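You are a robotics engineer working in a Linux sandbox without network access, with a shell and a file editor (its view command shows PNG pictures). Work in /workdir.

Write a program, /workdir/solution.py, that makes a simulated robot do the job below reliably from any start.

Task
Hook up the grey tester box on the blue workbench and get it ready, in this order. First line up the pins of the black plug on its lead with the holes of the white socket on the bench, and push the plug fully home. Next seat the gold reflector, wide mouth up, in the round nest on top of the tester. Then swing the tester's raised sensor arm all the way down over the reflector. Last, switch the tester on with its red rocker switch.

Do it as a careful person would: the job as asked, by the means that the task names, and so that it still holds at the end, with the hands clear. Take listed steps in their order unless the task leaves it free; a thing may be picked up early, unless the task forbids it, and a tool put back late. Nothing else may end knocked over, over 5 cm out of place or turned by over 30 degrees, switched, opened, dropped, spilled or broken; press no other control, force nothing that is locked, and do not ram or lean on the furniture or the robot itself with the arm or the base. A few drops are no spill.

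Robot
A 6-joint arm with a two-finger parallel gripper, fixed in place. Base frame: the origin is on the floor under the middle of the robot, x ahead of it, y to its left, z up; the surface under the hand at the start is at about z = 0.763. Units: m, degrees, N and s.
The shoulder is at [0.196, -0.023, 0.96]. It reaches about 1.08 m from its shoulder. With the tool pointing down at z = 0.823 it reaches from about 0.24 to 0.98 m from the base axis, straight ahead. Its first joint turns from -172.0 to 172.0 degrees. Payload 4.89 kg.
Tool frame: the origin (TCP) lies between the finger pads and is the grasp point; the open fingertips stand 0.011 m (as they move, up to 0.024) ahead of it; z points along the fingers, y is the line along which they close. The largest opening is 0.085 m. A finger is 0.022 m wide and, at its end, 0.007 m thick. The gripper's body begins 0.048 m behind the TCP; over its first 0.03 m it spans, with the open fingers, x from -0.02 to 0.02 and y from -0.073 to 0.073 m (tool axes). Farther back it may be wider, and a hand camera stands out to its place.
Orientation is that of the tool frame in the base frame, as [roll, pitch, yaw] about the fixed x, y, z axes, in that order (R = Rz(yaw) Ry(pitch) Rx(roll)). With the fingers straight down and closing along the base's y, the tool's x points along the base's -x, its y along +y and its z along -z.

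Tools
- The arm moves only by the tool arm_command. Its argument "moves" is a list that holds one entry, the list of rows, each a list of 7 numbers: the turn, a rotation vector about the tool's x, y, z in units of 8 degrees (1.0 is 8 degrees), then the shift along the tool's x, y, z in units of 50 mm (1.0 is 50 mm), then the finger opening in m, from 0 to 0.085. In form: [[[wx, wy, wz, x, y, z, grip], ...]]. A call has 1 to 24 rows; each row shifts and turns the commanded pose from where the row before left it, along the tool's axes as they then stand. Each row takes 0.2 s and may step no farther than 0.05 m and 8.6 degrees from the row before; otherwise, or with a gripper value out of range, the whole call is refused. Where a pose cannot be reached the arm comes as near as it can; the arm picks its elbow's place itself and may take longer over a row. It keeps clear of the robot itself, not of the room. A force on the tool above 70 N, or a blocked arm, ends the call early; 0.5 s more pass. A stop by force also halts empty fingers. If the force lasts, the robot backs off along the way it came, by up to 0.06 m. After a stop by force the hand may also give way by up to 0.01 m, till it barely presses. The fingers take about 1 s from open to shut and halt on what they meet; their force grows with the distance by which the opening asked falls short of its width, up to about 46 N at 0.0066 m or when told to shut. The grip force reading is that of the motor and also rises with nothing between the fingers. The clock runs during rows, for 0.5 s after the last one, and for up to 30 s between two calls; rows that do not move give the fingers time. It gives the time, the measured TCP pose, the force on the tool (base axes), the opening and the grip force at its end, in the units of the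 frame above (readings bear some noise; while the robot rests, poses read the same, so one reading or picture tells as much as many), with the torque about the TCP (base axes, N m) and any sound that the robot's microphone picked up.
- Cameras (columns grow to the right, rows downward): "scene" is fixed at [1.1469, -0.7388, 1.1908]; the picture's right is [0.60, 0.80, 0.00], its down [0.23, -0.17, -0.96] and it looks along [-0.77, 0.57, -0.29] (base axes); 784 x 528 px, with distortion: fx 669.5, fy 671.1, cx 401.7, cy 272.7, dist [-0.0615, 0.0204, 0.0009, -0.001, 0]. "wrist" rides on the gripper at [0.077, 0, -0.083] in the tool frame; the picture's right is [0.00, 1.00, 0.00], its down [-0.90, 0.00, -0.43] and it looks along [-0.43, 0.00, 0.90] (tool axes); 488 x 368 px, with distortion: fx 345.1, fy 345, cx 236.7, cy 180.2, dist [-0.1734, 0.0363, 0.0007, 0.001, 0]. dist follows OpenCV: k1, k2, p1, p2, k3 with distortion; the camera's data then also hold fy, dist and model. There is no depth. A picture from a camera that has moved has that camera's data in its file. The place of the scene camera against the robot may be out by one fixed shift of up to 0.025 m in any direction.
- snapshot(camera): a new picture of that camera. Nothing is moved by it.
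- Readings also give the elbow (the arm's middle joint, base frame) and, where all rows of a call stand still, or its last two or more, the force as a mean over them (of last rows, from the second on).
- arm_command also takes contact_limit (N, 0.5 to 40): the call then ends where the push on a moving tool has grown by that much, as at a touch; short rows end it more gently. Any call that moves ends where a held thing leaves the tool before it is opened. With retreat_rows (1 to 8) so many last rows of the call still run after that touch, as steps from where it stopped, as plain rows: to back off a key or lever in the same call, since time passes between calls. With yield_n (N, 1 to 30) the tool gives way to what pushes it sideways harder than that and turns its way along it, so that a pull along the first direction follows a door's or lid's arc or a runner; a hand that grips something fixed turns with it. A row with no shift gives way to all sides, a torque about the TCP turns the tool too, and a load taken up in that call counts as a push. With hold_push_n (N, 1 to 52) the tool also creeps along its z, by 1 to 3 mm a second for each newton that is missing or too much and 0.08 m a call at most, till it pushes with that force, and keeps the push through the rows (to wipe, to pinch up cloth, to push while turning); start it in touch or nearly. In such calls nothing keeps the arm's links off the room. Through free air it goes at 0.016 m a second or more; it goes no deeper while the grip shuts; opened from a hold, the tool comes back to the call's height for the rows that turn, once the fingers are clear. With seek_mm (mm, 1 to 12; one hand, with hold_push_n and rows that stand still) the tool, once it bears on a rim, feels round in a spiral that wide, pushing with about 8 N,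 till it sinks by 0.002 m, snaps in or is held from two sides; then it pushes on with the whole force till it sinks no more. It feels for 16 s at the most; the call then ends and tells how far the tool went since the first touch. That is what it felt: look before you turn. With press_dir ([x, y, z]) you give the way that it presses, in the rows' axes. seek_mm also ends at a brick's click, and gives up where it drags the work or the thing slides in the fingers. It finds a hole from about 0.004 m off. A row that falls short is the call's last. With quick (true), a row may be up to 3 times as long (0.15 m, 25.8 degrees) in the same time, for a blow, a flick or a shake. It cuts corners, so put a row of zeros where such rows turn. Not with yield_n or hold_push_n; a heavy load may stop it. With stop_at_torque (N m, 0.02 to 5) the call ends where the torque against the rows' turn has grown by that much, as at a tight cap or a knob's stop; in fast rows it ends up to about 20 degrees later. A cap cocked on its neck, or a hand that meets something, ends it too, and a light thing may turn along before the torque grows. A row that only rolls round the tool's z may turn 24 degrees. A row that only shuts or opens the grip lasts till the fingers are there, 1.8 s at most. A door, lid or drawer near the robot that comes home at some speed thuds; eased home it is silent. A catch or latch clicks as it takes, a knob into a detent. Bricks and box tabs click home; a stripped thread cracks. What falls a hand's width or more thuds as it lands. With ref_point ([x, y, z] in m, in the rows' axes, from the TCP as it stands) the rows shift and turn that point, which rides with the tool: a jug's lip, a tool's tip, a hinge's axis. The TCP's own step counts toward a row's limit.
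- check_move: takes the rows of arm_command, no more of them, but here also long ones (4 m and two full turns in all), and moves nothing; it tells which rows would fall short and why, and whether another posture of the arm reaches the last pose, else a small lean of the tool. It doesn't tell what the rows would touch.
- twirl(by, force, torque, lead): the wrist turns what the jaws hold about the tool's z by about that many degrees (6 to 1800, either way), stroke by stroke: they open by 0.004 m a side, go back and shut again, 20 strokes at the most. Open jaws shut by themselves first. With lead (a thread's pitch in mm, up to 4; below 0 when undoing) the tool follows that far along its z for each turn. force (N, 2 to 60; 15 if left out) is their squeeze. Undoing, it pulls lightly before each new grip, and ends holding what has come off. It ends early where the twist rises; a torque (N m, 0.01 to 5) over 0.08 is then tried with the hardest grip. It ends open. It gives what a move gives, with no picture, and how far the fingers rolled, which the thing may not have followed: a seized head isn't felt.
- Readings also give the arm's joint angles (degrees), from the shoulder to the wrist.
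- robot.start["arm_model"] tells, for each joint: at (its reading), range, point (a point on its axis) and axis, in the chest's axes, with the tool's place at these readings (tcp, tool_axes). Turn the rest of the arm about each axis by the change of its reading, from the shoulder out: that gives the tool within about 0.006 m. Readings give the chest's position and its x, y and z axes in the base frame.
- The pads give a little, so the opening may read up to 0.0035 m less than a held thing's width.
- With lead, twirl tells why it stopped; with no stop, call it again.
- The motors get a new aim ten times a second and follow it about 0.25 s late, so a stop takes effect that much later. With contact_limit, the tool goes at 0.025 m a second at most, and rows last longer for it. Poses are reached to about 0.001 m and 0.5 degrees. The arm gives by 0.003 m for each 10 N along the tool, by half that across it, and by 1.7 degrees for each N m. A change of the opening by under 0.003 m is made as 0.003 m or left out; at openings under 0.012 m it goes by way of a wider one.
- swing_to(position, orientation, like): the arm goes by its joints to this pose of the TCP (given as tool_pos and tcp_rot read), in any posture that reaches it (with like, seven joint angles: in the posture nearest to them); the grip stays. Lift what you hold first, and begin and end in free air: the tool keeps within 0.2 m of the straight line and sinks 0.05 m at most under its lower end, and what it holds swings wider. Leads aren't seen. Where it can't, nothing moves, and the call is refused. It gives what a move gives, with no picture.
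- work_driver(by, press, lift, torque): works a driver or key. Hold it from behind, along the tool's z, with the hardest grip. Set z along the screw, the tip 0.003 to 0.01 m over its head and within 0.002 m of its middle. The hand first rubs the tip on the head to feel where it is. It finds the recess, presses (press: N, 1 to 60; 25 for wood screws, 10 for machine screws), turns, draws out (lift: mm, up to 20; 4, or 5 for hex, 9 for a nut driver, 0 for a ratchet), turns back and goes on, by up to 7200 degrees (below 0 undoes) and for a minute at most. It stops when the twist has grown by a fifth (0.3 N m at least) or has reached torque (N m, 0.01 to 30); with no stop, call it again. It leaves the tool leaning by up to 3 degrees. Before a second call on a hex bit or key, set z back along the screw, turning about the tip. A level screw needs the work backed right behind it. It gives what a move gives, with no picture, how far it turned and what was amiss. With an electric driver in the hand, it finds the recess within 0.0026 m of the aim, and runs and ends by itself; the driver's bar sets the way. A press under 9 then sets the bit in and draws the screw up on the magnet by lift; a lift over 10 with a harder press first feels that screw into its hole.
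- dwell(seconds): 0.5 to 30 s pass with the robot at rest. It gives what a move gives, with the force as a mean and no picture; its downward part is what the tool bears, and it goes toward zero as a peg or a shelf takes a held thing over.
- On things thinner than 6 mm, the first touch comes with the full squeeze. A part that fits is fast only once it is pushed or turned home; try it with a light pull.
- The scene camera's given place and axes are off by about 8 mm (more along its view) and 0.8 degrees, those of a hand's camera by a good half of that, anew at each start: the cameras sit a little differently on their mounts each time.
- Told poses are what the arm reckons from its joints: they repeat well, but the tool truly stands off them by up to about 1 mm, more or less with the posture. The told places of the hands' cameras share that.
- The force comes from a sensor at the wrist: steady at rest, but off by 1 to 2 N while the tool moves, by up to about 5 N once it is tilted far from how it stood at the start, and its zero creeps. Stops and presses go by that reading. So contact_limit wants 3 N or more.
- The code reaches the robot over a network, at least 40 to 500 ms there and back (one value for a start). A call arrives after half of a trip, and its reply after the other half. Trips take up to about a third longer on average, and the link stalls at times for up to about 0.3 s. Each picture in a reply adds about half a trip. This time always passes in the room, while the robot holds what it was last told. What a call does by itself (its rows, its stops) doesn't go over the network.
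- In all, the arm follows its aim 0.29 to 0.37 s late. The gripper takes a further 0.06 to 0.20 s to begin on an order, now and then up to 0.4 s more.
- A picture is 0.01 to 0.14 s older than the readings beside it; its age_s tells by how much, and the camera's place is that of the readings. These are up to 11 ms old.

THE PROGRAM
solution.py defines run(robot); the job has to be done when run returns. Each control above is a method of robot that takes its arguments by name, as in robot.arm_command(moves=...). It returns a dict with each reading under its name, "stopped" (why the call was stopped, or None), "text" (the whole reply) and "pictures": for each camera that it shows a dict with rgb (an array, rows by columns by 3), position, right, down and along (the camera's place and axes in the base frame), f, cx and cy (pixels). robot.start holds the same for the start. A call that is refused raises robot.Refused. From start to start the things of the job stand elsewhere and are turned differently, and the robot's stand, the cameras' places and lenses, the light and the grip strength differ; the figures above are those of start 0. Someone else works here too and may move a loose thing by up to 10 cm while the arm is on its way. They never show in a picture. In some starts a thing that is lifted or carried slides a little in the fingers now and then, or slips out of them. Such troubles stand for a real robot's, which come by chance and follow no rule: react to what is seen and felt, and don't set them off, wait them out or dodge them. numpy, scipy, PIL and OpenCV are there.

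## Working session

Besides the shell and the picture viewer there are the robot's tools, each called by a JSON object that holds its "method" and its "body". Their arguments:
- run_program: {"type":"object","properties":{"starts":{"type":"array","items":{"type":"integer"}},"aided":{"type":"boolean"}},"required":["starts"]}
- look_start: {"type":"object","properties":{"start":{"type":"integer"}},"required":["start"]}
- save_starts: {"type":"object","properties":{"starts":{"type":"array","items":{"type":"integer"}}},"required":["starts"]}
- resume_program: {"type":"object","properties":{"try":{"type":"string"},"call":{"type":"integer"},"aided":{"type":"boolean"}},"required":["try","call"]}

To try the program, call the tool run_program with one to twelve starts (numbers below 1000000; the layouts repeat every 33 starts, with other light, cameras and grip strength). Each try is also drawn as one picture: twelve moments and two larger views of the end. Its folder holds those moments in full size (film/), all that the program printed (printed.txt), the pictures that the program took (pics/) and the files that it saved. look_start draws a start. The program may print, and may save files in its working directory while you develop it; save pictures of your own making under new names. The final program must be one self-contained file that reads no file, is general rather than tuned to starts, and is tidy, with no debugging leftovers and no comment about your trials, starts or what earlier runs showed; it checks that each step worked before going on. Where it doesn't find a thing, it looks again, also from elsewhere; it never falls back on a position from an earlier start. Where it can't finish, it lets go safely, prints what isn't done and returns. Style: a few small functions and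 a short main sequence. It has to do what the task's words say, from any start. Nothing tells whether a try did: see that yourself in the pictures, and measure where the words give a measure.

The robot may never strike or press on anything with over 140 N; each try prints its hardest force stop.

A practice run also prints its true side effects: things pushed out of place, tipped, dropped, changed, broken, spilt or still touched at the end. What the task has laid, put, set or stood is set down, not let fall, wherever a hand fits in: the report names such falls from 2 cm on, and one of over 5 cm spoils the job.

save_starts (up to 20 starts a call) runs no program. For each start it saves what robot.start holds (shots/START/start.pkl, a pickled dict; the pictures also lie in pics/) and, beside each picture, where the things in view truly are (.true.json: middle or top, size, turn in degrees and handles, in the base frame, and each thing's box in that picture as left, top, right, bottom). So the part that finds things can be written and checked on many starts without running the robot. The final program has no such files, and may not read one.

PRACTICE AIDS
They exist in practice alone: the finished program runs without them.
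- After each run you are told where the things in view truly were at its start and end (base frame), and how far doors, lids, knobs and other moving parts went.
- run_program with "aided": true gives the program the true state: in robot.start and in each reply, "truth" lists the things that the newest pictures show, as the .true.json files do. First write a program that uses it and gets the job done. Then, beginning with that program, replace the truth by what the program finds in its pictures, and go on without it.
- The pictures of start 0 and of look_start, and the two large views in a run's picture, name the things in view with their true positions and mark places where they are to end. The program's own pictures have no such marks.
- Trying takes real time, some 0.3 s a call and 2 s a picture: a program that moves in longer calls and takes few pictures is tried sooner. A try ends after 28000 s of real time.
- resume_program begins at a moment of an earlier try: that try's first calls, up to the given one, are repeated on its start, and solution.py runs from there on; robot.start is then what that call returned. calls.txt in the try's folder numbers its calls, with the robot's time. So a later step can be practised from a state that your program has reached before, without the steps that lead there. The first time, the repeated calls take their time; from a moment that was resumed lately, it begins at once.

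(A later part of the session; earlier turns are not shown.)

View /workdir/dev/scene0.png

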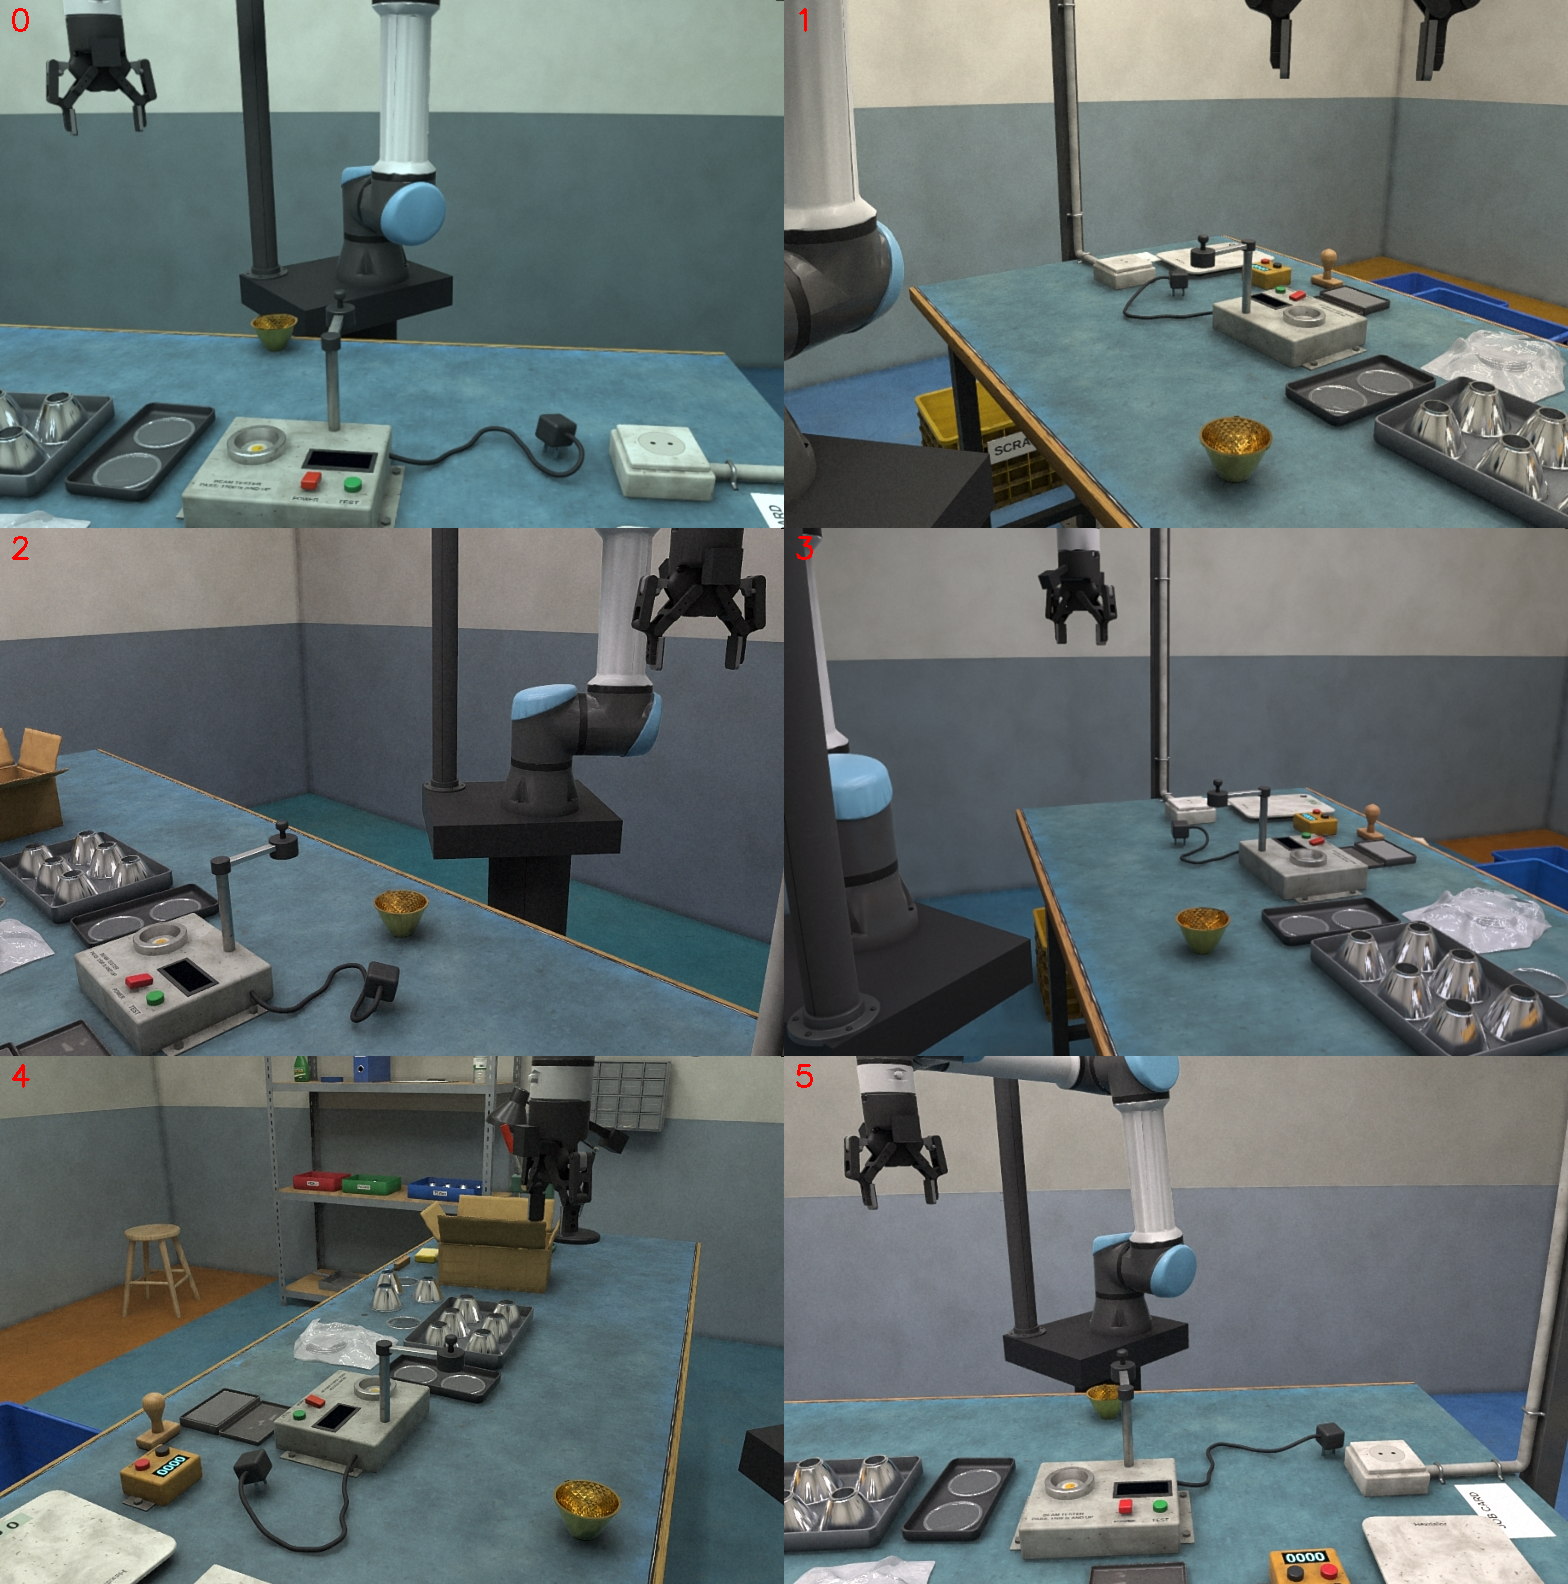

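View /workdir/dev/scene6.png

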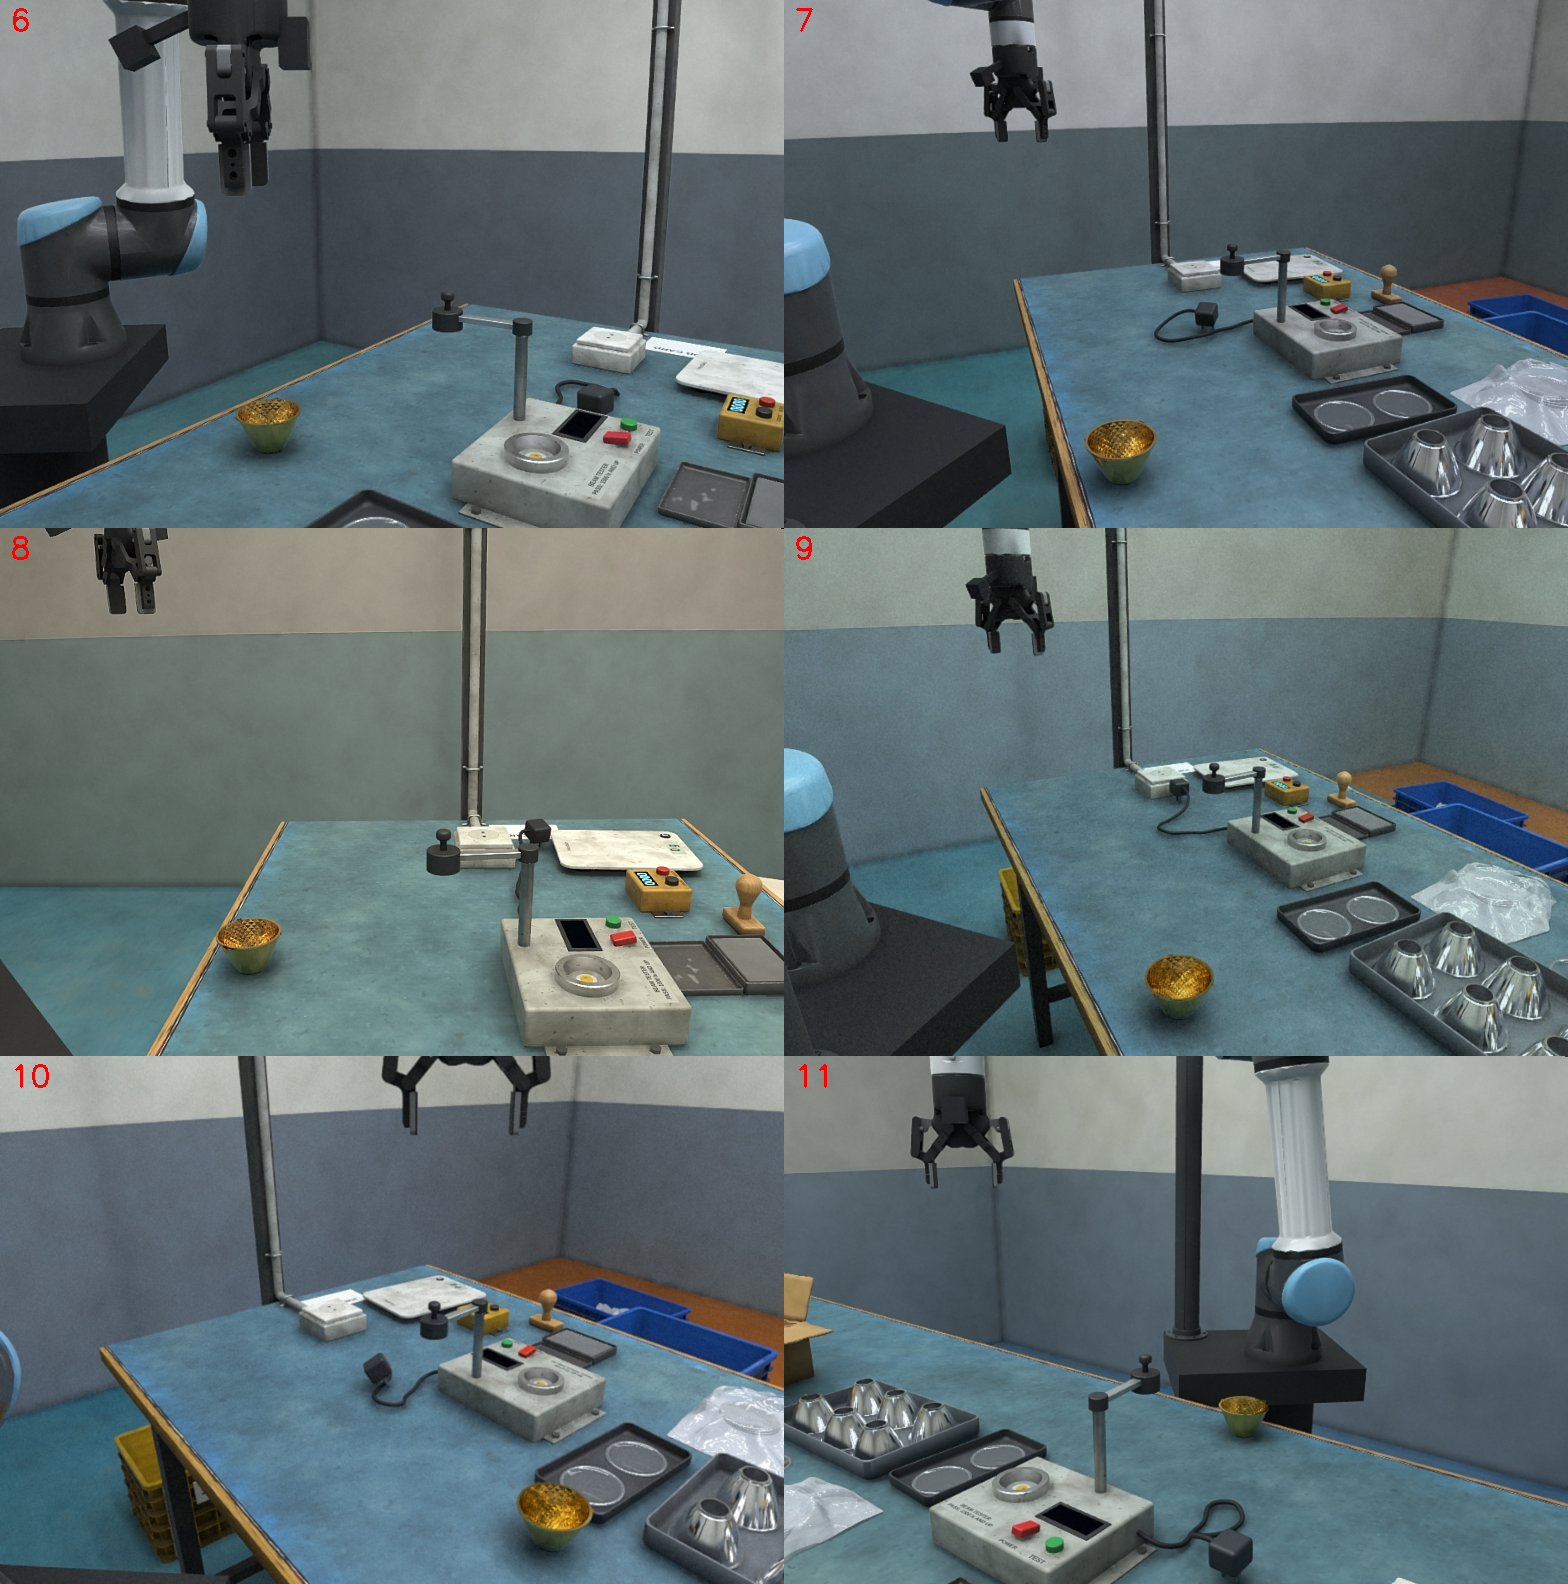

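View /workdir/dev/wrist.png

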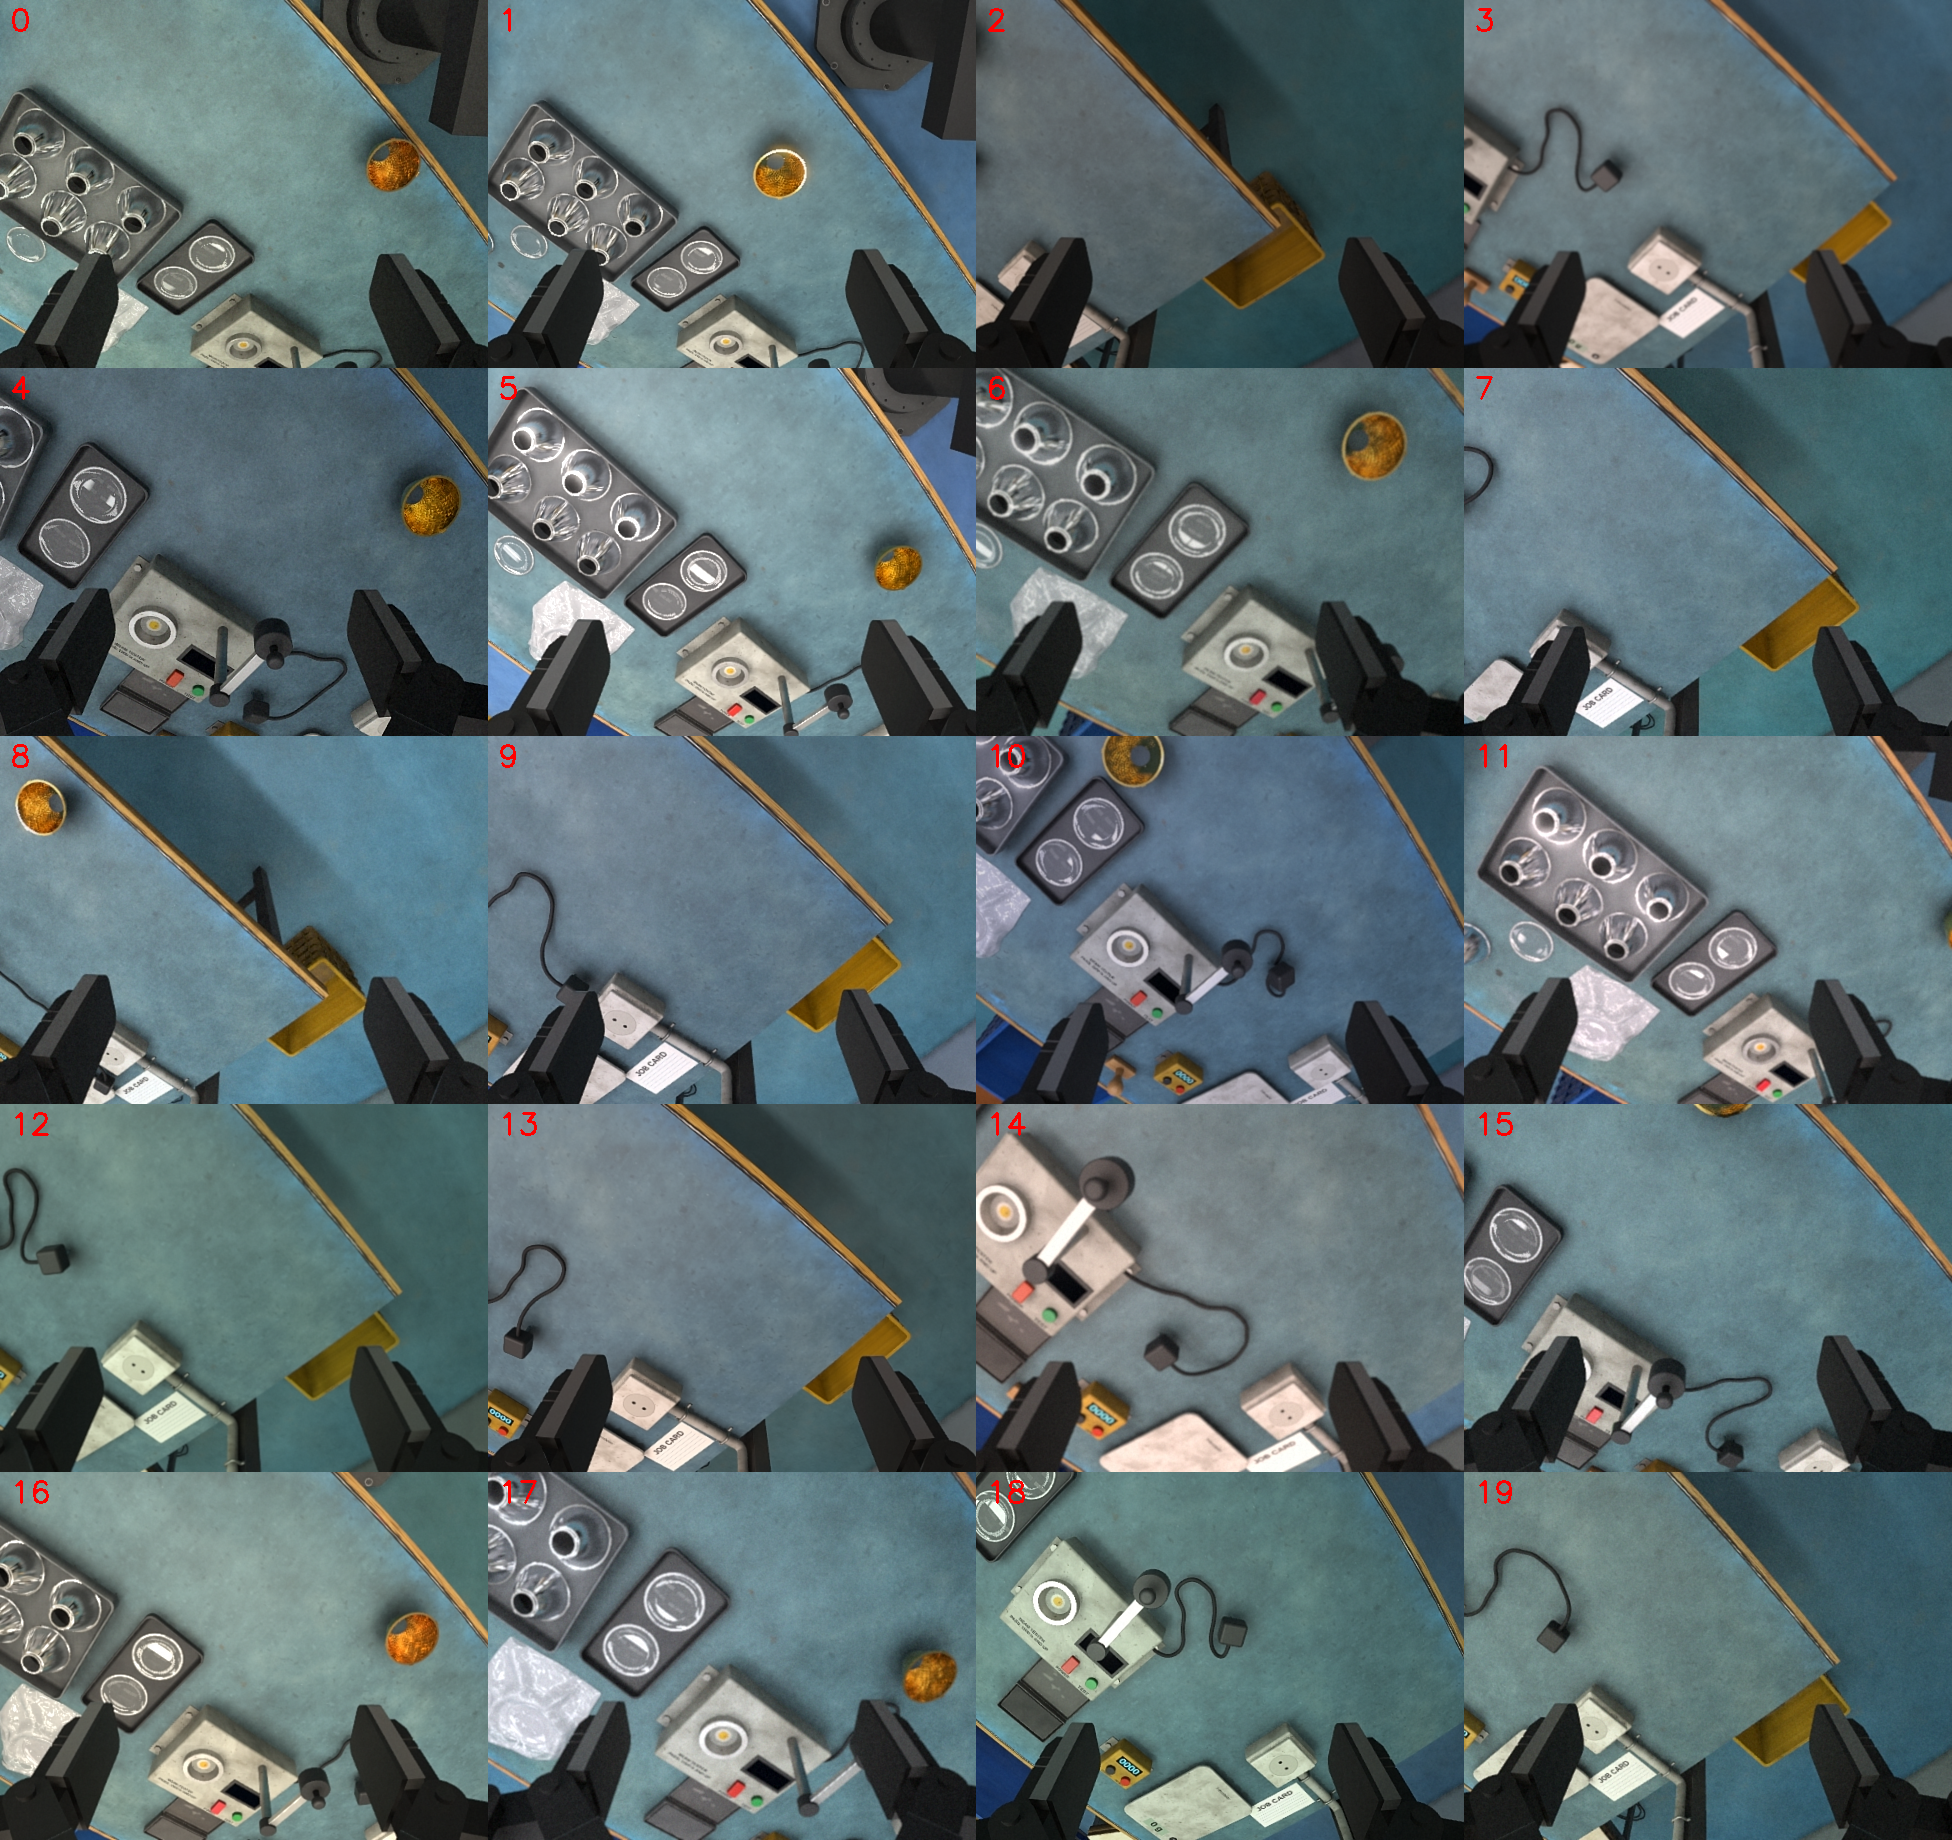

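```bash
cd /workdir; cat > dev/tab.py <<'E'
import json,pickle,numpy as np,sys,os
for s in sorted(int(x) for x in os.listdir('shots')):
    T={}
    for c in('scene','wrist'):
        for t in json.load(open(f'shots/{s}/pics/000_{c}.true.json'))['things']: T.setdefault(t['name'],t)
    d=pickle.load(open(f'shots/{s}/start.pkl','rb'))
    g=lambda n,*k:[T[n].get(x) for x in k] if n in T else None
    print(s,'tool',d['tool_pos'],'cam',d['pictures']['scene']['position'], 'others',[n for n in T if n not in('tester plug','socket','gold reflector','tester nest','sensor arm','power switch','reflector')])
    print('   plug',g('tester plug','centre','yaw','tilt','foot_top_z'),'sock',g('socket','centre','yaw'),'gold',g('gold reflector','centre','tilt'))
    print('   nest',g('tester nest','top','yaw'),'arm',g('sensor arm','pivot','handles','axis','now','shut_open'),'sw',g('power switch','pivot','axis','now'))
E
python3 dev/tab.py
```

```text
0 tool [0.1099, -0.4991, 1.1305] cam [ 1.1469 -0.7388  1.1908] others []
   plug [[0.703, -0.182, 0.787], 171.0, 13, [0.759, 0.814]] sock [[0.806, -0.121, 0.794], 47.0] gold [[0.204, -0.296, 0.786], 0]
   nest [[0.545, -0.487, 0.808], 47.0] arm [[0.559, -0.397, 0.908], [[0.487, -0.34, 0.941]], [0.0, 0.0, -1.0], 120.0, [0.0, 120.0]] sw [[0.64, -0.473, 0.81], [0.68, 0.73, 0.0], -12.0]
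1 tool [0.0912, -0.5416, 1.1755] cam [-0.364  -0.491   1.1649] others []
   plug [[0.768, -0.31, 0.793], -75.0, 2, [0.768, 0.818]] sock [[0.843, -0.186, 0.799], 44.0] gold [[0.214, -0.462, 0.792], 0]
   nest [[0.563, -0.538, 0.813], 44.0] arm [[0.581, -0.448, 0.913], [[0.513, -0.388, 0.947]], [0.0, 0.0, -1.0], 120.0, [0.0, 120.0]] sw [[0.658, -0.529, 0.815], [0.72, 0.69, 0.0], -12.0]
2 tool [0.5299, 0.056, 1.1222] cam [ 1.3161 -0.3108  1.1953] others []
   plug [[0.636, -0.318, 0.774], 174.0, 14, [0.746, 0.802]] sock [[0.848, -0.247, 0.781], 41.0] gold [[0.462, -0.287, 0.774], 0]
   nest [[0.552, -0.585, 0.795], 41.0] arm [[0.575, -0.496, 0.895], [[0.509, -0.433, 0.929]], [0.0, 0.0, -1.0], 120.0, [0.0, 120.0]] sw [[0.648, -0.581, 0.797], [0.75, 0.66, 0.0], -12.0]
3 tool [0.5604, 0.0061, 1.1727] cam [-0.4133 -0.8068  1.2055] others []
   plug [[0.689, -0.133, 0.788], 128.0, 0, [0.763, 0.813]] sock [[0.862, -0.056, 0.794], 49.0] gold [[0.316, -0.39, 0.787], 0]
   nest [[0.616, -0.431, 0.808], 49.0] arm [[0.625, -0.34, 0.908], [[0.552, -0.286, 0.942]], [0.0, 0.0, -1.0], 120.0, [0.0, 120.0]] sw [[0.71, -0.414, 0.81], [0.66, 0.75, 0.0], -12.0]
4 tool [0.4105, -0.3585, 1.0725] cam [0.8198 0.4652 1.2588] others ['frosted lens', 'black lens tray', 'test button']
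   plug [[0.815, -0.321, 0.781], -115.0, 19, [0.751, 0.811]] sock [[0.862, -0.082, 0.789], 51.0] gold [[0.458, -0.131, 0.781], 0]
   nest [[0.627, -0.464, 0.803], 51.0] arm [[0.634, -0.373, 0.903], [[0.559, -0.321, 0.936]], [0.0, 0.0, -1.0], 120.0, [0.0, 120.0]] sw [[0.721, -0.444, 0.805], [0.63, 0.77, 0.0], -12.0]
5 tool [0.1698, -0.5454, 1.1505] cam [ 1.0993 -0.9558  1.2072] others ['frosted lens']
   plug [[0.713, -0.179, 0.775], 58.0, 4, [0.749, 0.801]] sock [[0.812, -0.193, 0.782], 44.0] gold [[0.333, -0.296, 0.774], 0]
   nest [[0.531, -0.543, 0.796], 44.0] arm [[0.549, -0.454, 0.896], [[0.481, -0.393, 0.929]], [0.0, 0.0, -1.0], 120.0, [0.0, 120.0]] sw [[0.626, -0.535, 0.798], [0.72, 0.69, 0.0], -12.0]
6 tool [0.4141, -0.4498, 1.087] cam [ 0.5239 -0.9698  1.1194] others ['frosted lens', 'black lens tray', 'grey work tray']
   plug [[0.795, -0.242, 0.782], -141.0, 4, [0.756, 0.808]] sock [[0.903, -0.011, 0.789], 52.0] gold [[0.394, -0.267, 0.781], 0]
   nest [[0.675, -0.398, 0.803], 52.0] arm [[0.681, -0.307, 0.903], [[0.605, -0.256, 0.936]], [0.0, 0.0, -1.0], 120.0, [0.0, 120.0]] sw [[0.769, -0.376, 0.805], [0.62, 0.79, 0.0], -12.0]
7 tool [0.5553, 0.0745, 1.0939] cam [-0.2325 -0.6491  1.1424] others []
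   plug [[0.599, -0.269, 0.783], -82.0, 16, [0.755, 0.812]] sock [[0.835, -0.133, 0.791], 46.0] gold [[0.187, -0.355, 0.783], 0]
   nest [[0.571, -0.496, 0.805], 46.0] arm [[0.585, -0.406, 0.905], [[0.514, -0.349, 0.938]], [0.0, 0.0, -1.0], 120.0, [0.0, 120.0]] sw [[0.666, -0.483, 0.807], [0.69, 0.72, 0.0], -12.0]
8 tool [0.4083, 0.1514, 1.1802] cam [ 0.0109 -0.7495  1.1858] others []
   plug [[0.945, -0.129, 0.79], -25.0, 13, [0.762, 0.818]] sock [[0.848, -0.092, 0.797], 45.0] gold [[0.387, -0.117, 0.79], 0]
   nest [[0.575, -0.448, 0.811], 45.0] arm [[0.591, -0.359, 0.911], [[0.522, -0.3, 0.945]], [0.0, 0.0, -1.0], 120.0, [0.0, 120.0]] sw [[0.67, -0.438, 0.813], [0.71, 0.71, 0.0], -12.0]
9 tool [0.5431, 0.0324, 1.095] cam [-0.2681 -0.587   1.1914] others ['tester lead']
   plug [[0.767, -0.189, 0.78], 47.0, 1, [0.755, 0.805]] sock [[0.818, -0.124, 0.787], 48.0] gold [[0.176, -0.421, 0.779], 0]
   nest [[0.567, -0.496, 0.801], 48.0] arm [[0.578, -0.405, 0.901], [[0.505, -0.35, 0.934]], [0.0, 0.0, -1.0], 120.0, [0.0, 120.0]] sw [[0.661, -0.48, 0.803], [0.67, 0.75, 0.0], -12.0]
10 tool [0.34, -0.4255, 1.1771] cam [-0.2629 -0.4016  1.2201] others ['frosted lens']
   plug [[0.582, -0.322, 0.793], -170.0, 33, [0.762, 0.825]] sock [[0.807, -0.212, 0.8], 42.0] gold [[0.253, -0.525, 0.792], 0]
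   nest [[0.515, -0.553, 0.814], 42.0] arm [[0.537, -0.464, 0.914], [[0.47, -0.401, 0.947]], [0.0, 0.0, -1.0], 120.0, [0.0, 120.0]] sw [[0.611, -0.548, 0.816], [0.75, 0.67, 0.0], -12.0]
11 tool [0.203, -0.55, 1.1349] cam [ 1.2925 -0.3314  1.1921] others ['grey work tray', 'frosted lens', 'black lens tray']
   plug [[0.698, -0.226, 0.789], 45.0, 4, [0.764, 0.815]] sock [[0.826, -0.079, 0.796], 47.0] gold [[0.347, -0.139, 0.788], 0]
   nest [[0.566, -0.445, 0.81], 47.0] arm [[0.579, -0.355, 0.91], [[0.507, -0.298, 0.944]], [0.0, 0.0, -1.0], 120.0, [0.0, 120.0]] sw [[0.661, -0.431, 0.812], [0.68, 0.73, 0.0], -12.0]
12 tool [0.5577, -0.0561, 1.1394] cam [0.8268 0.402  1.2271] others []
   plug [[0.646, -0.307, 0.785], 95.0, 1, [0.76, 0.809]] sock [[0.826, -0.207, 0.791], 43.0] gold [[0.305, -0.278, 0.784], 0]
   nest None arm [[0.561, -0.465, 0.905], [[0.493, -0.404, 0.939]], [0.0, 0.0, -1.0], 120.0, [0.0, 120.0]] sw [[0.637, -0.547, 0.807], [0.73, 0.68, 0.0], -12.0]
13 tool [0.5564, 0.0647, 1.1083] cam [-0.1718 -0.4295  1.17  ] others []
   plug [[0.765, -0.247, 0.786], -21.0, 3, [0.761, 0.812]] sock [[0.87, -0.071, 0.793], 51.0] gold [[0.3, -0.26, 0.785], 0]
   nest [[0.636, -0.454, 0.807], 51.0] arm [[0.643, -0.363, 0.907], [[0.567, -0.311, 0.941]], [0.0, 0.0, -1.0], 120.0, [0.0, 120.0]] sw [[0.729, -0.434, 0.809], [0.63, 0.77, 0.0], -12.0]
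14 tool [0.565, -0.2929, 1.0846] cam [ 0.7357 -1.3243  1.2705] others ['tester lead', 'test button', 'frosted lens']
   plug [[0.758, -0.354, 0.788], -142.0, 0, [0.763, 0.812]] sock [[0.864, -0.182, 0.794], 41.0] gold [[0.372, -0.205, 0.787], 0]
   nest [[0.566, -0.517, 0.808], 41.0] arm [[0.589, -0.429, 0.908], [[0.524, -0.365, 0.942]], [0.0, 0.0, -1.0], 120.0, [0.0, 120.0]] sw [[0.662, -0.514, 0.81], [0.76, 0.65, 0.0], -12.0]
15 tool [0.3687, -0.3105, 1.0682] cam [ 0.5831 -0.9893  1.2926] others ['frosted lens', 'black lens tray', 'tester lead', 'test button']
   plug [[0.785, -0.266, 0.775], 56.0, 1, [0.75, 0.8]] sock [[0.826, -0.111, 0.782], 50.0] gold [[0.249, -0.29, 0.774], 0]
   nest [[0.583, -0.489, 0.796], 50.0] arm [[0.592, -0.398, 0.896], [[0.518, -0.345, 0.929]], [0.0, 0.0, -1.0], 120.0, [0.0, 120.0]] sw [[0.677, -0.47, 0.798], [0.65, 0.76, 0.0], -12.0]
16 tool [0.3251, -0.3526, 1.1198] cam [1.2673 0.1527 1.1425] others ['frosted lens', 'black lens tray']
   plug [[0.717, -0.121, 0.791], -82.0, 3, [0.765, 0.816]] sock [[0.868, -0.014, 0.797], 51.0] gold [[0.419, -0.12, 0.79], 0]
   nest [[0.634, -0.398, 0.811], 51.0] arm [[0.641, -0.307, 0.911], [[0.566, -0.256, 0.945]], [0.0, 0.0, -1.0], 120.0, [0.0, 120.0]] sw [[0.728, -0.378, 0.813], [0.63, 0.78, 0.0], -12.0]
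17 tool [0.4073, -0.4317, 1.0617] cam [0.4706 0.4887 1.1907] others ['frosted lens', 'black lens tray', 'grey work tray', 'test button', 'tester lead']
   plug [[0.747, -0.173, 0.776], 68.0, 0, [0.751, 0.8]] sock [[0.866, -0.066, 0.782], 49.0] gold [[0.535, -0.18, 0.775], 0]
   nest [[0.619, -0.441, 0.796], 49.0] arm [[0.629, -0.351, 0.896], [[0.555, -0.296, 0.93]], [0.0, 0.0, -1.0], 120.0, [0.0, 120.0]] sw [[0.713, -0.424, 0.798], [0.66, 0.75, 0.0], -12.0]
18 tool [0.4473, -0.2961, 1.1702] cam [-0.0365 -1.2513  1.2812] others ['tester lead', 'test button']
   plug [[0.548, -0.269, 0.792], 167.0, 3, [0.767, 0.818]] sock [[0.794, -0.173, 0.799], 41.0] gold [[0.222, -0.31, 0.791], 0]
   nest [[0.497, -0.51, 0.813], 41.0] arm [[0.52, -0.421, 0.913], [[0.454, -0.358, 0.946]], [0.0, 0.0, -1.0], 120.0, [0.0, 120.0]] sw [[0.593, -0.506, 0.815], [0.75, 0.66, 0.0], -12.0]
19 tool [0.5587, 0.049, 1.1717] cam [-0.1261 -0.5778  1.1994] others []
   plug [[0.674, -0.172, 0.792], -45.0, 5, [0.766, 0.818]] sock [[0.838, -0.132, 0.798], 43.0] gold [[0.306, -0.36, 0.791], 0]
   nest [[0.55, -0.477, 0.812], 43.0] arm [[0.57, -0.388, 0.912], [[0.503, -0.326, 0.946]], [0.0, 0.0, -1.0], 120.0, [0.0, 120.0]] sw [[0.646, -0.47, 0.814], [0.74, 0.68, 0.0], -12.0]
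```

```bash
cd /workdir; cat > dev/base.py <<'E'
import numpy as np, cv2, pickle
from scipy.spatial.transform import Rotation as Rot
def rotv(v): return Rot.from_rotvec(v).as_matrix()
def down(yaw):
    """tool down, with tool x at heading yaw (deg)"""
    c,s=np.cos(np.radians(yaw)),np.sin(np.radians(yaw))
    return np.array([[c,s,0],[s,-c,0],[0,0,-1.]])
CAM=np.array([0.077,0,-0.083]); ALONG=np.array([-0.43,0,0.903])
class Arm:
    def __init__(s,robot):
        s.r=robot; s.last=robot.start; s.grip=0.085; s.log=[]; s.truth={}
        s.note(robot.start)
    def note(s,r):
        s.last=r
        for t in r.get('truth',[]) or []:
            s.truth[t['name']]=t
        return r
    @property
    def p(s): return np.array(s.last['tool_pos'])
    @property
    def R(s): return Rot.from_euler('xyz',s.last['tcp_rot'],degrees=True).as_matrix()
    def rows(s,p,R,step=0.04,turn=8):
        p0,R0=s.p,s.R
        w=Rot.from_matrix(R0.T@R).as_rotvec()
        n=int(max(1,np.ceil(np.linalg.norm(p-p0)/step),np.ceil(np.degrees(np.linalg.norm(w))/turn)))
        out=[]
        for i in range(n):
            Ri=R0@rotv(w*i/n)
            out.append([*(np.degrees(w)/n/8),*(Ri.T@(p-p0)/n/0.05),s.grip])
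        return [[float(x) for x in r] for r in out]
    def move(s,p,R=None,step=0.04,**k):
        p=np.array(p,float); R=s.R if R is None else R
        rows=s.rows(p,R,step)
        for i in range(0,len(rows),24):
            r=s.note(s.r.arm_command(moves=[rows[i:i+24]],**k))
            if r['stopped']: break
        print('move',np.round(p,4),'->',r['tool_pos'],r['tcp_rot'],'err',np.round((s.p-p)*1000,1),np.round(np.degrees(Rot.from_matrix(R.T@s.R).as_rotvec()),1),r['stopped'],r['wrist_force'],r['joint angles'],r['clock'],list(r.get('pictures',{})))
        return r
    def snap(s,tag,cam='wrist'):
        r=s.note(s.r.snapshot(camera=cam))
        s.log.append((tag,r))
        return r
    def look(s,tag,target,dist,yaw,pitch=0):
        R=down(yaw)@rotv([0,np.radians(pitch),0])
        p=np.array(target)-R@(CAM+ALONG*dist)
        s.move(p,R); return s.snap(tag)
    def save(s):
        pickle.dump(s.log,open('log.pkl','wb'))
E
cat dev/base.py > solution.py; cat >> solution.py <<'E'
def run(robot):
    a=Arm(robot); T=dict(a.truth)
    nest=np.array(T['tester nest']['top']); plug=np.array(T['tester plug']['centre']); sock=np.array(T['socket']['centre'])
    r=a.look('over',(nest+sock)/2,0.55,180,25)
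    print(r['text']); print(r.keys())
    a.look('tester',nest+[0.04,0.04,0],0.33,180,25)
    a.look('plug',plug,0.3,180,25)
    for y in (180,120,60,180,240):
        a.look('plug',plug,0.18,y,0)
    a.look('plug',plug,0.2,180,0)
    a.look('plug',plug,0.2,180,-30)
    a.look('sock',sock,0.3,180,0)
    a.look('sock',sock,0.2,180,25)
    a.look('sock',sock,0.18,137,0)
    a.look('sock',sock,0.4,180,0)
    g=np.array(T['gold reflector']['centre'])
    a.look('gold',g,0.4,180,0)
    a.look('gold',g,0.2,180,0)
    a.look('gold',g,0.25,180,-30)
    a.save()
E
```

```text
(no output)
```

{"method": "run_program", "body": {"starts": [0], "aided": true}}

```text
start 0: the program crashed; ended at 4 s after 2 calls; force stops 0; side effects: none; picture: runs/003_start0/film.png
truly, at the start (base frame, m): tester plug middle [0.703, -0.182, 0.787], turned 171.0 degrees; socket middle [0.806, -0.121, 0.794], turned 47.0 degrees; gold reflector middle [0.204, -0.296, 0.786], turned -47.0 degrees; tester nest top [0.545, -0.487, 0.808], turned 47.0 degrees; sensor arm middle [0.504, -0.353, 0.915], turned to 120.0 degrees (shut 0.0, open 120.0); power switch middle [0.64, -0.473, 0.813], turned to -12.0 degrees (shut -12.0, open 12.0); reflector middle [0.291, -0.642, 0.79], turned -141.0 degrees; reflector middle [0.231, -0.711, 0.79], turned -117.0 degrees; reflector middle [0.174, -0.775, 0.79], turned 110.0 degrees
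truly, at the end (base frame, m): tester plug middle [0.703, -0.182, 0.787], turned 171.0 degrees; socket middle [0.806, -0.121, 0.794], turned 47.0 degrees; gold reflector middle [0.204, -0.296, 0.786], turned -47.0 degrees; tester nest top [0.545, -0.487, 0.808], turned 47.0 degrees; sensor arm middle [0.504, -0.353, 0.915], turned to 120.0 degrees (shut 0.0, open 120.0); power switch middle [0.64, -0.473, 0.813], turned to -12.0 degrees (shut -12.0, open 12.0); test button middle [0.669, -0.443, 0.812], slid to -0.0 (shut 0.0, open 0.003)
truly, parts that move: sensor arm turns from 0 (shut) to 120 (open) degrees: 120 at the start, 120 to 120 on the way, 120 at the end; power switch turns from -12 (shut) to 12 (open) degrees: -12 at the start, -12 to -12 on the way, -12 at the end; test button slides from 0 (shut) to 3 (open) mm: -0 at the start, -0 to -0 on the way, -0 at the end
move [ 0.7058 -0.304   1.2433] -> [0.6298, -0.3274, 1.228] [-179.6, -21.7, -179.9] err [-76.  -23.4 -15.3] [ 0.4 -3.3 -0.1] None [-1.4, -0.3, 0.9] [-36.8, 49.4, 0.0, 1.7, 33.7, 103.1, -34.9] 3.8 []
taken
dict_keys(['stopped', 'text', 'taken', 'truth', 'pictures'])
Traceback (most recent call last):
  File "solution.py", line 54, in run
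    a.look('tester',nest+[0.04,0.04,0],0.33,180,25)
    ~~~~~~^^^^^^^^^^^^^^^^^^^^^^^^^^^^^^^^^^^^^^^^^
  File "solution.py", line 46, in look
    s.move(p,R); return s.snap(tag)
    ~~~~~~^^^^^
  File "solution.py", line 33, in move
    rows=s.rows(p,R,step)
  File "solution.py", line 23, in rows
    p0,R0=s.p,s.R
          ^^^
  File "solution.py", line 19, in p
    def p(s): return np.array(s.last['tool_pos'])
                              ~~~~~~^^^^^^^^^^^^
KeyError: 'tool_pos'
```

```bash
cd /workdir; sed -i "s/^        s.last=r$/        if 'tool_pos' in r: s.last=r/" dev/base.py; sed -i "s/s.log.append((tag,r))/s.log.append((tag,{**s.last,**r}))/" dev/base.py
cat dev/base.py > solution.py; cat >> solution.py <<'E'
def run(robot):
    a=Arm(robot); T=dict(a.truth)
    nest=np.array(T['tester nest']['top']); plug=np.array(T['tester plug']['centre']); sock=np.array(T['socket']['centre'])
    r=a.look('over',(nest+sock)/2,0.55,180,0)
    print(r['text']); print(r.keys()); print(a.last['text'])
    a.look('tester',nest+[0.04,0.04,0],0.33,180,25)
    a.look('plug',plug,0.3,180,25)
    for y in (180,120,60,180,240):
        a.look('plug',plug,0.18,y,0)
    a.look('plug',plug,0.2,180,0)
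    a.look('plug',plug,0.2,180,-30)
    a.look('sock',sock,0.3,180,0)
    a.look('sock',sock,0.2,180,25)
    a.look('sock',sock,0.18,137,0)
    a.look('sock',sock,0.4,180,0)
    g=np.array(T['gold reflector']['centre'])
    a.look('gold',g,0.4,180,0)
    a.look('gold',g,0.2,120,0)
    a.look('gold',g,0.25,120,-20)
    a.save()
E
```

```text
(no output)
```

{"method": "run_program", "body": {"starts": [0], "aided": true}}

```text
start 0: the program ran to its end; ended at 43 s after 34 calls; force stops 0; side effects: none; picture: runs/004_start0/film.png
truly, at the start (base frame, m): tester plug middle [0.703, -0.182, 0.787], turned 171.0 degrees; socket middle [0.806, -0.121, 0.794], turned 47.0 degrees; gold reflector middle [0.204, -0.296, 0.786], turned -47.0 degrees; tester nest top [0.545, -0.487, 0.808], turned 47.0 degrees; sensor arm middle [0.504, -0.353, 0.915], turned to 120.0 degrees (shut 0.0, open 120.0); power switch middle [0.64, -0.473, 0.813], turned to -12.0 degrees (shut -12.0, open 12.0); reflector middle [0.291, -0.642, 0.79], turned -141.0 degrees; reflector middle [0.231, -0.711, 0.79], turned -117.0 degrees; reflector middle [0.174, -0.775, 0.79], turned 110.0 degrees
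truly, at the end (base frame, m): tester plug middle [0.703, -0.182, 0.787], turned 171.0 degrees; socket middle [0.806, -0.121, 0.794], turned 47.0 degrees; gold reflector middle [0.204, -0.296, 0.786], turned -47.0 degrees; tester nest top [0.545, -0.487, 0.808], turned 47.0 degrees; sensor arm middle [0.504, -0.353, 0.915], turned to 120.0 degrees (shut 0.0, open 120.0); power switch middle [0.64, -0.473, 0.813], turned to -12.0 degrees (shut -12.0, open 12.0); frosted lens middle [0.376, -0.538, 0.768], turned 47.0 degrees; black lens tray middle [0.406, -0.569, 0.772], turned 44.0 degrees; reflector middle [0.291, -0.642, 0.79], turned -141.0 degrees
truly, parts that move: sensor arm turns from 0 (shut) to 120 (open) degrees: 120 at the start, 120 to 120 on the way, 120 at the end; power switch turns from -12 (shut) to 12 (open) degrees: -12 at the start, -12 to -12 on the way, -12 at the end; test button slides from 0 (shut) to 3 (open) mm: -0 at the start, -0 to -0 on the way, -0 at the end; count button slides from 0 (shut) to 3 (open) mm: -0 at the start, -0 to -0 on the way, -0 at the end; reset button slides from 0 (shut) to 3 (open) mm: -0 at the start, -0 to -0 on the way, -0 at the end; bench scale tare button slides from 0 (shut) to 2 (open) mm: -0 at the start, -0 to -0 on the way, -0 at the end
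7028, -0.182, 0.8663] [179.9, -0.1, 120.3] err [ 0.  -0.3 -0.2] [-0.1  0.1 -0.3] None [0.0, -0.9, -0.4] [-27.4, 32.0, 0.0, 90.8, 122.7, 89.8, 32.3] 13.8 []
move [ 0.7032 -0.1817  0.8665] -> [0.7028, -0.182, 0.8663] [180.0, -0.1, 59.9] err [-0.4 -0.3 -0.2] [-0.   0.1  0.1] None [0.1, 0.1, 0.3] [-27.4, 32.0, 0.0, 90.8, 122.8, 89.9, 92.7] 16.2 []
move [ 0.7026 -0.182   0.8665] -> [0.703, -0.1817, 0.8663] [-180.0, -0.3, -179.8] err [ 0.4  0.3 -0.2] [ 0.   0.3 -0.2] None [-0.3, -0.5, -0.2] [-27.3, 32.1, 0.0, 90.6, 122.4, 90.2, -27.5] 20.3 []
move [ 0.7028 -0.1823  0.8665] -> [0.7026, -0.1821, 0.8664] [179.9, -0.2, -120.2] err [-0.2  0.2 -0.1] [-0.1  0.2  0.2] None [-0.4, -0.7, -0.1] [-27.3, 32.0, 0.0, 90.7, 122.7, 90.2, -87.1] 22.7 []
move [ 0.694  -0.182   0.8846] -> [0.6946, -0.1825, 0.884] [180.0, 0.2, 180.0] err [ 0.6 -0.5 -0.6] [-0.  -0.2 -0. ] None [0.3, 0.0, -1.5] [-27.8, 29.7, 0.0, 91.5, 121.4, 89.9, -27.8] 25.2 []
move [ 0.6464 -0.182   0.867 ] -> [0.6458, -0.182, 0.8673] [-179.9, 29.8, 180.0] err [-0.6  0.   0.3] [ 0.1  0.2 -0. ] None [0.9, -0.1, -2.1] [-36.9, 22.2, 0.0, 121.9, 168.9, 72.7, -33.1] 26.8 []
move [ 0.754  -0.121   0.9819] -> [0.7536, -0.121, 0.9829] [-179.9, 0.0, -179.7] err [-0.4  0.   1. ] [ 0.1 -0.  -0.3] None [-0.9, 0.2, -1.5] [-20.8, 30.0, 0.0, 75.2, 105.3, 90.1, -21.2] 28.7 []
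move [ 0.8391 -0.121   0.8863] -> [0.8394, -0.1209, 0.8862] [179.7, -24.7, -179.9] err [ 0.3  0.1 -0.1] [-0.3 -0.3 -0.1] None [-1.3, -0.7, 1.6] [-16.5, 68.9, 0.0, 16.1, 61.2, 96.6, -15.2] 30.3 []
move [ 0.8057 -0.1207  0.8735] -> [0.8058, -0.1207, 0.8733] [180.0, -0.2, 136.8] err [ 0.1  0.  -0.2] [-0.   0.2  0.2] None [0.1, -0.7, 0.0] [-19.4, 42.3, 0.0, 71.6, 113.7, 89.9, 23.8] 32.6 []
move [ 0.711  -0.121   1.0722] -> [0.7109, -0.1205, 1.0723] [-179.9, 0.0, -179.8] err [-0.1  0.5  0.1] [ 0.1 -0.  -0.2] None [-0.8, -0.2, -0.6] [-22.1, 21.9, 0.0, 74.0, 95.9, 90.1, -22.3] 34.6 []
move [ 0.109  -0.296   1.0642] -> [0.1088, -0.2939, 1.0633] [-180.0, 0.2, -180.0] err [-0.2  2.1 -0.9] [ 0.  -0.2 -0. ] None [0.4, -0.3, -1.0] [-107.5, -32.1, 0.0, 124.2, 92.0, 89.8, -107.5] 38.7 []
move [ 0.1995 -0.2882  0.8836] -> [0.1993, -0.2891, 0.884] [-179.8, -0.1, 119.9] err [-0.2 -0.9  0.4] [0.2 0.1 0.1] None [-0.1, -0.4, 0.0] [-88.8, -15.8, 0.0, 144.0, 128.2, 90.2, -28.7] 41.1 []
move [ 0.1653 -0.2289  0.9097] -> [0.1678, -0.2328, 0.9077] [-179.9, 19.0, 120.0] err [ 2.5 -3.9 -2. ] [ 0.1  1.  -0. ] None [1.5, -1.0, -1.2] [-116.2, -60.4, 0.0, 158.1, 108.6, 74.3, -54.7] 42.5 []
```

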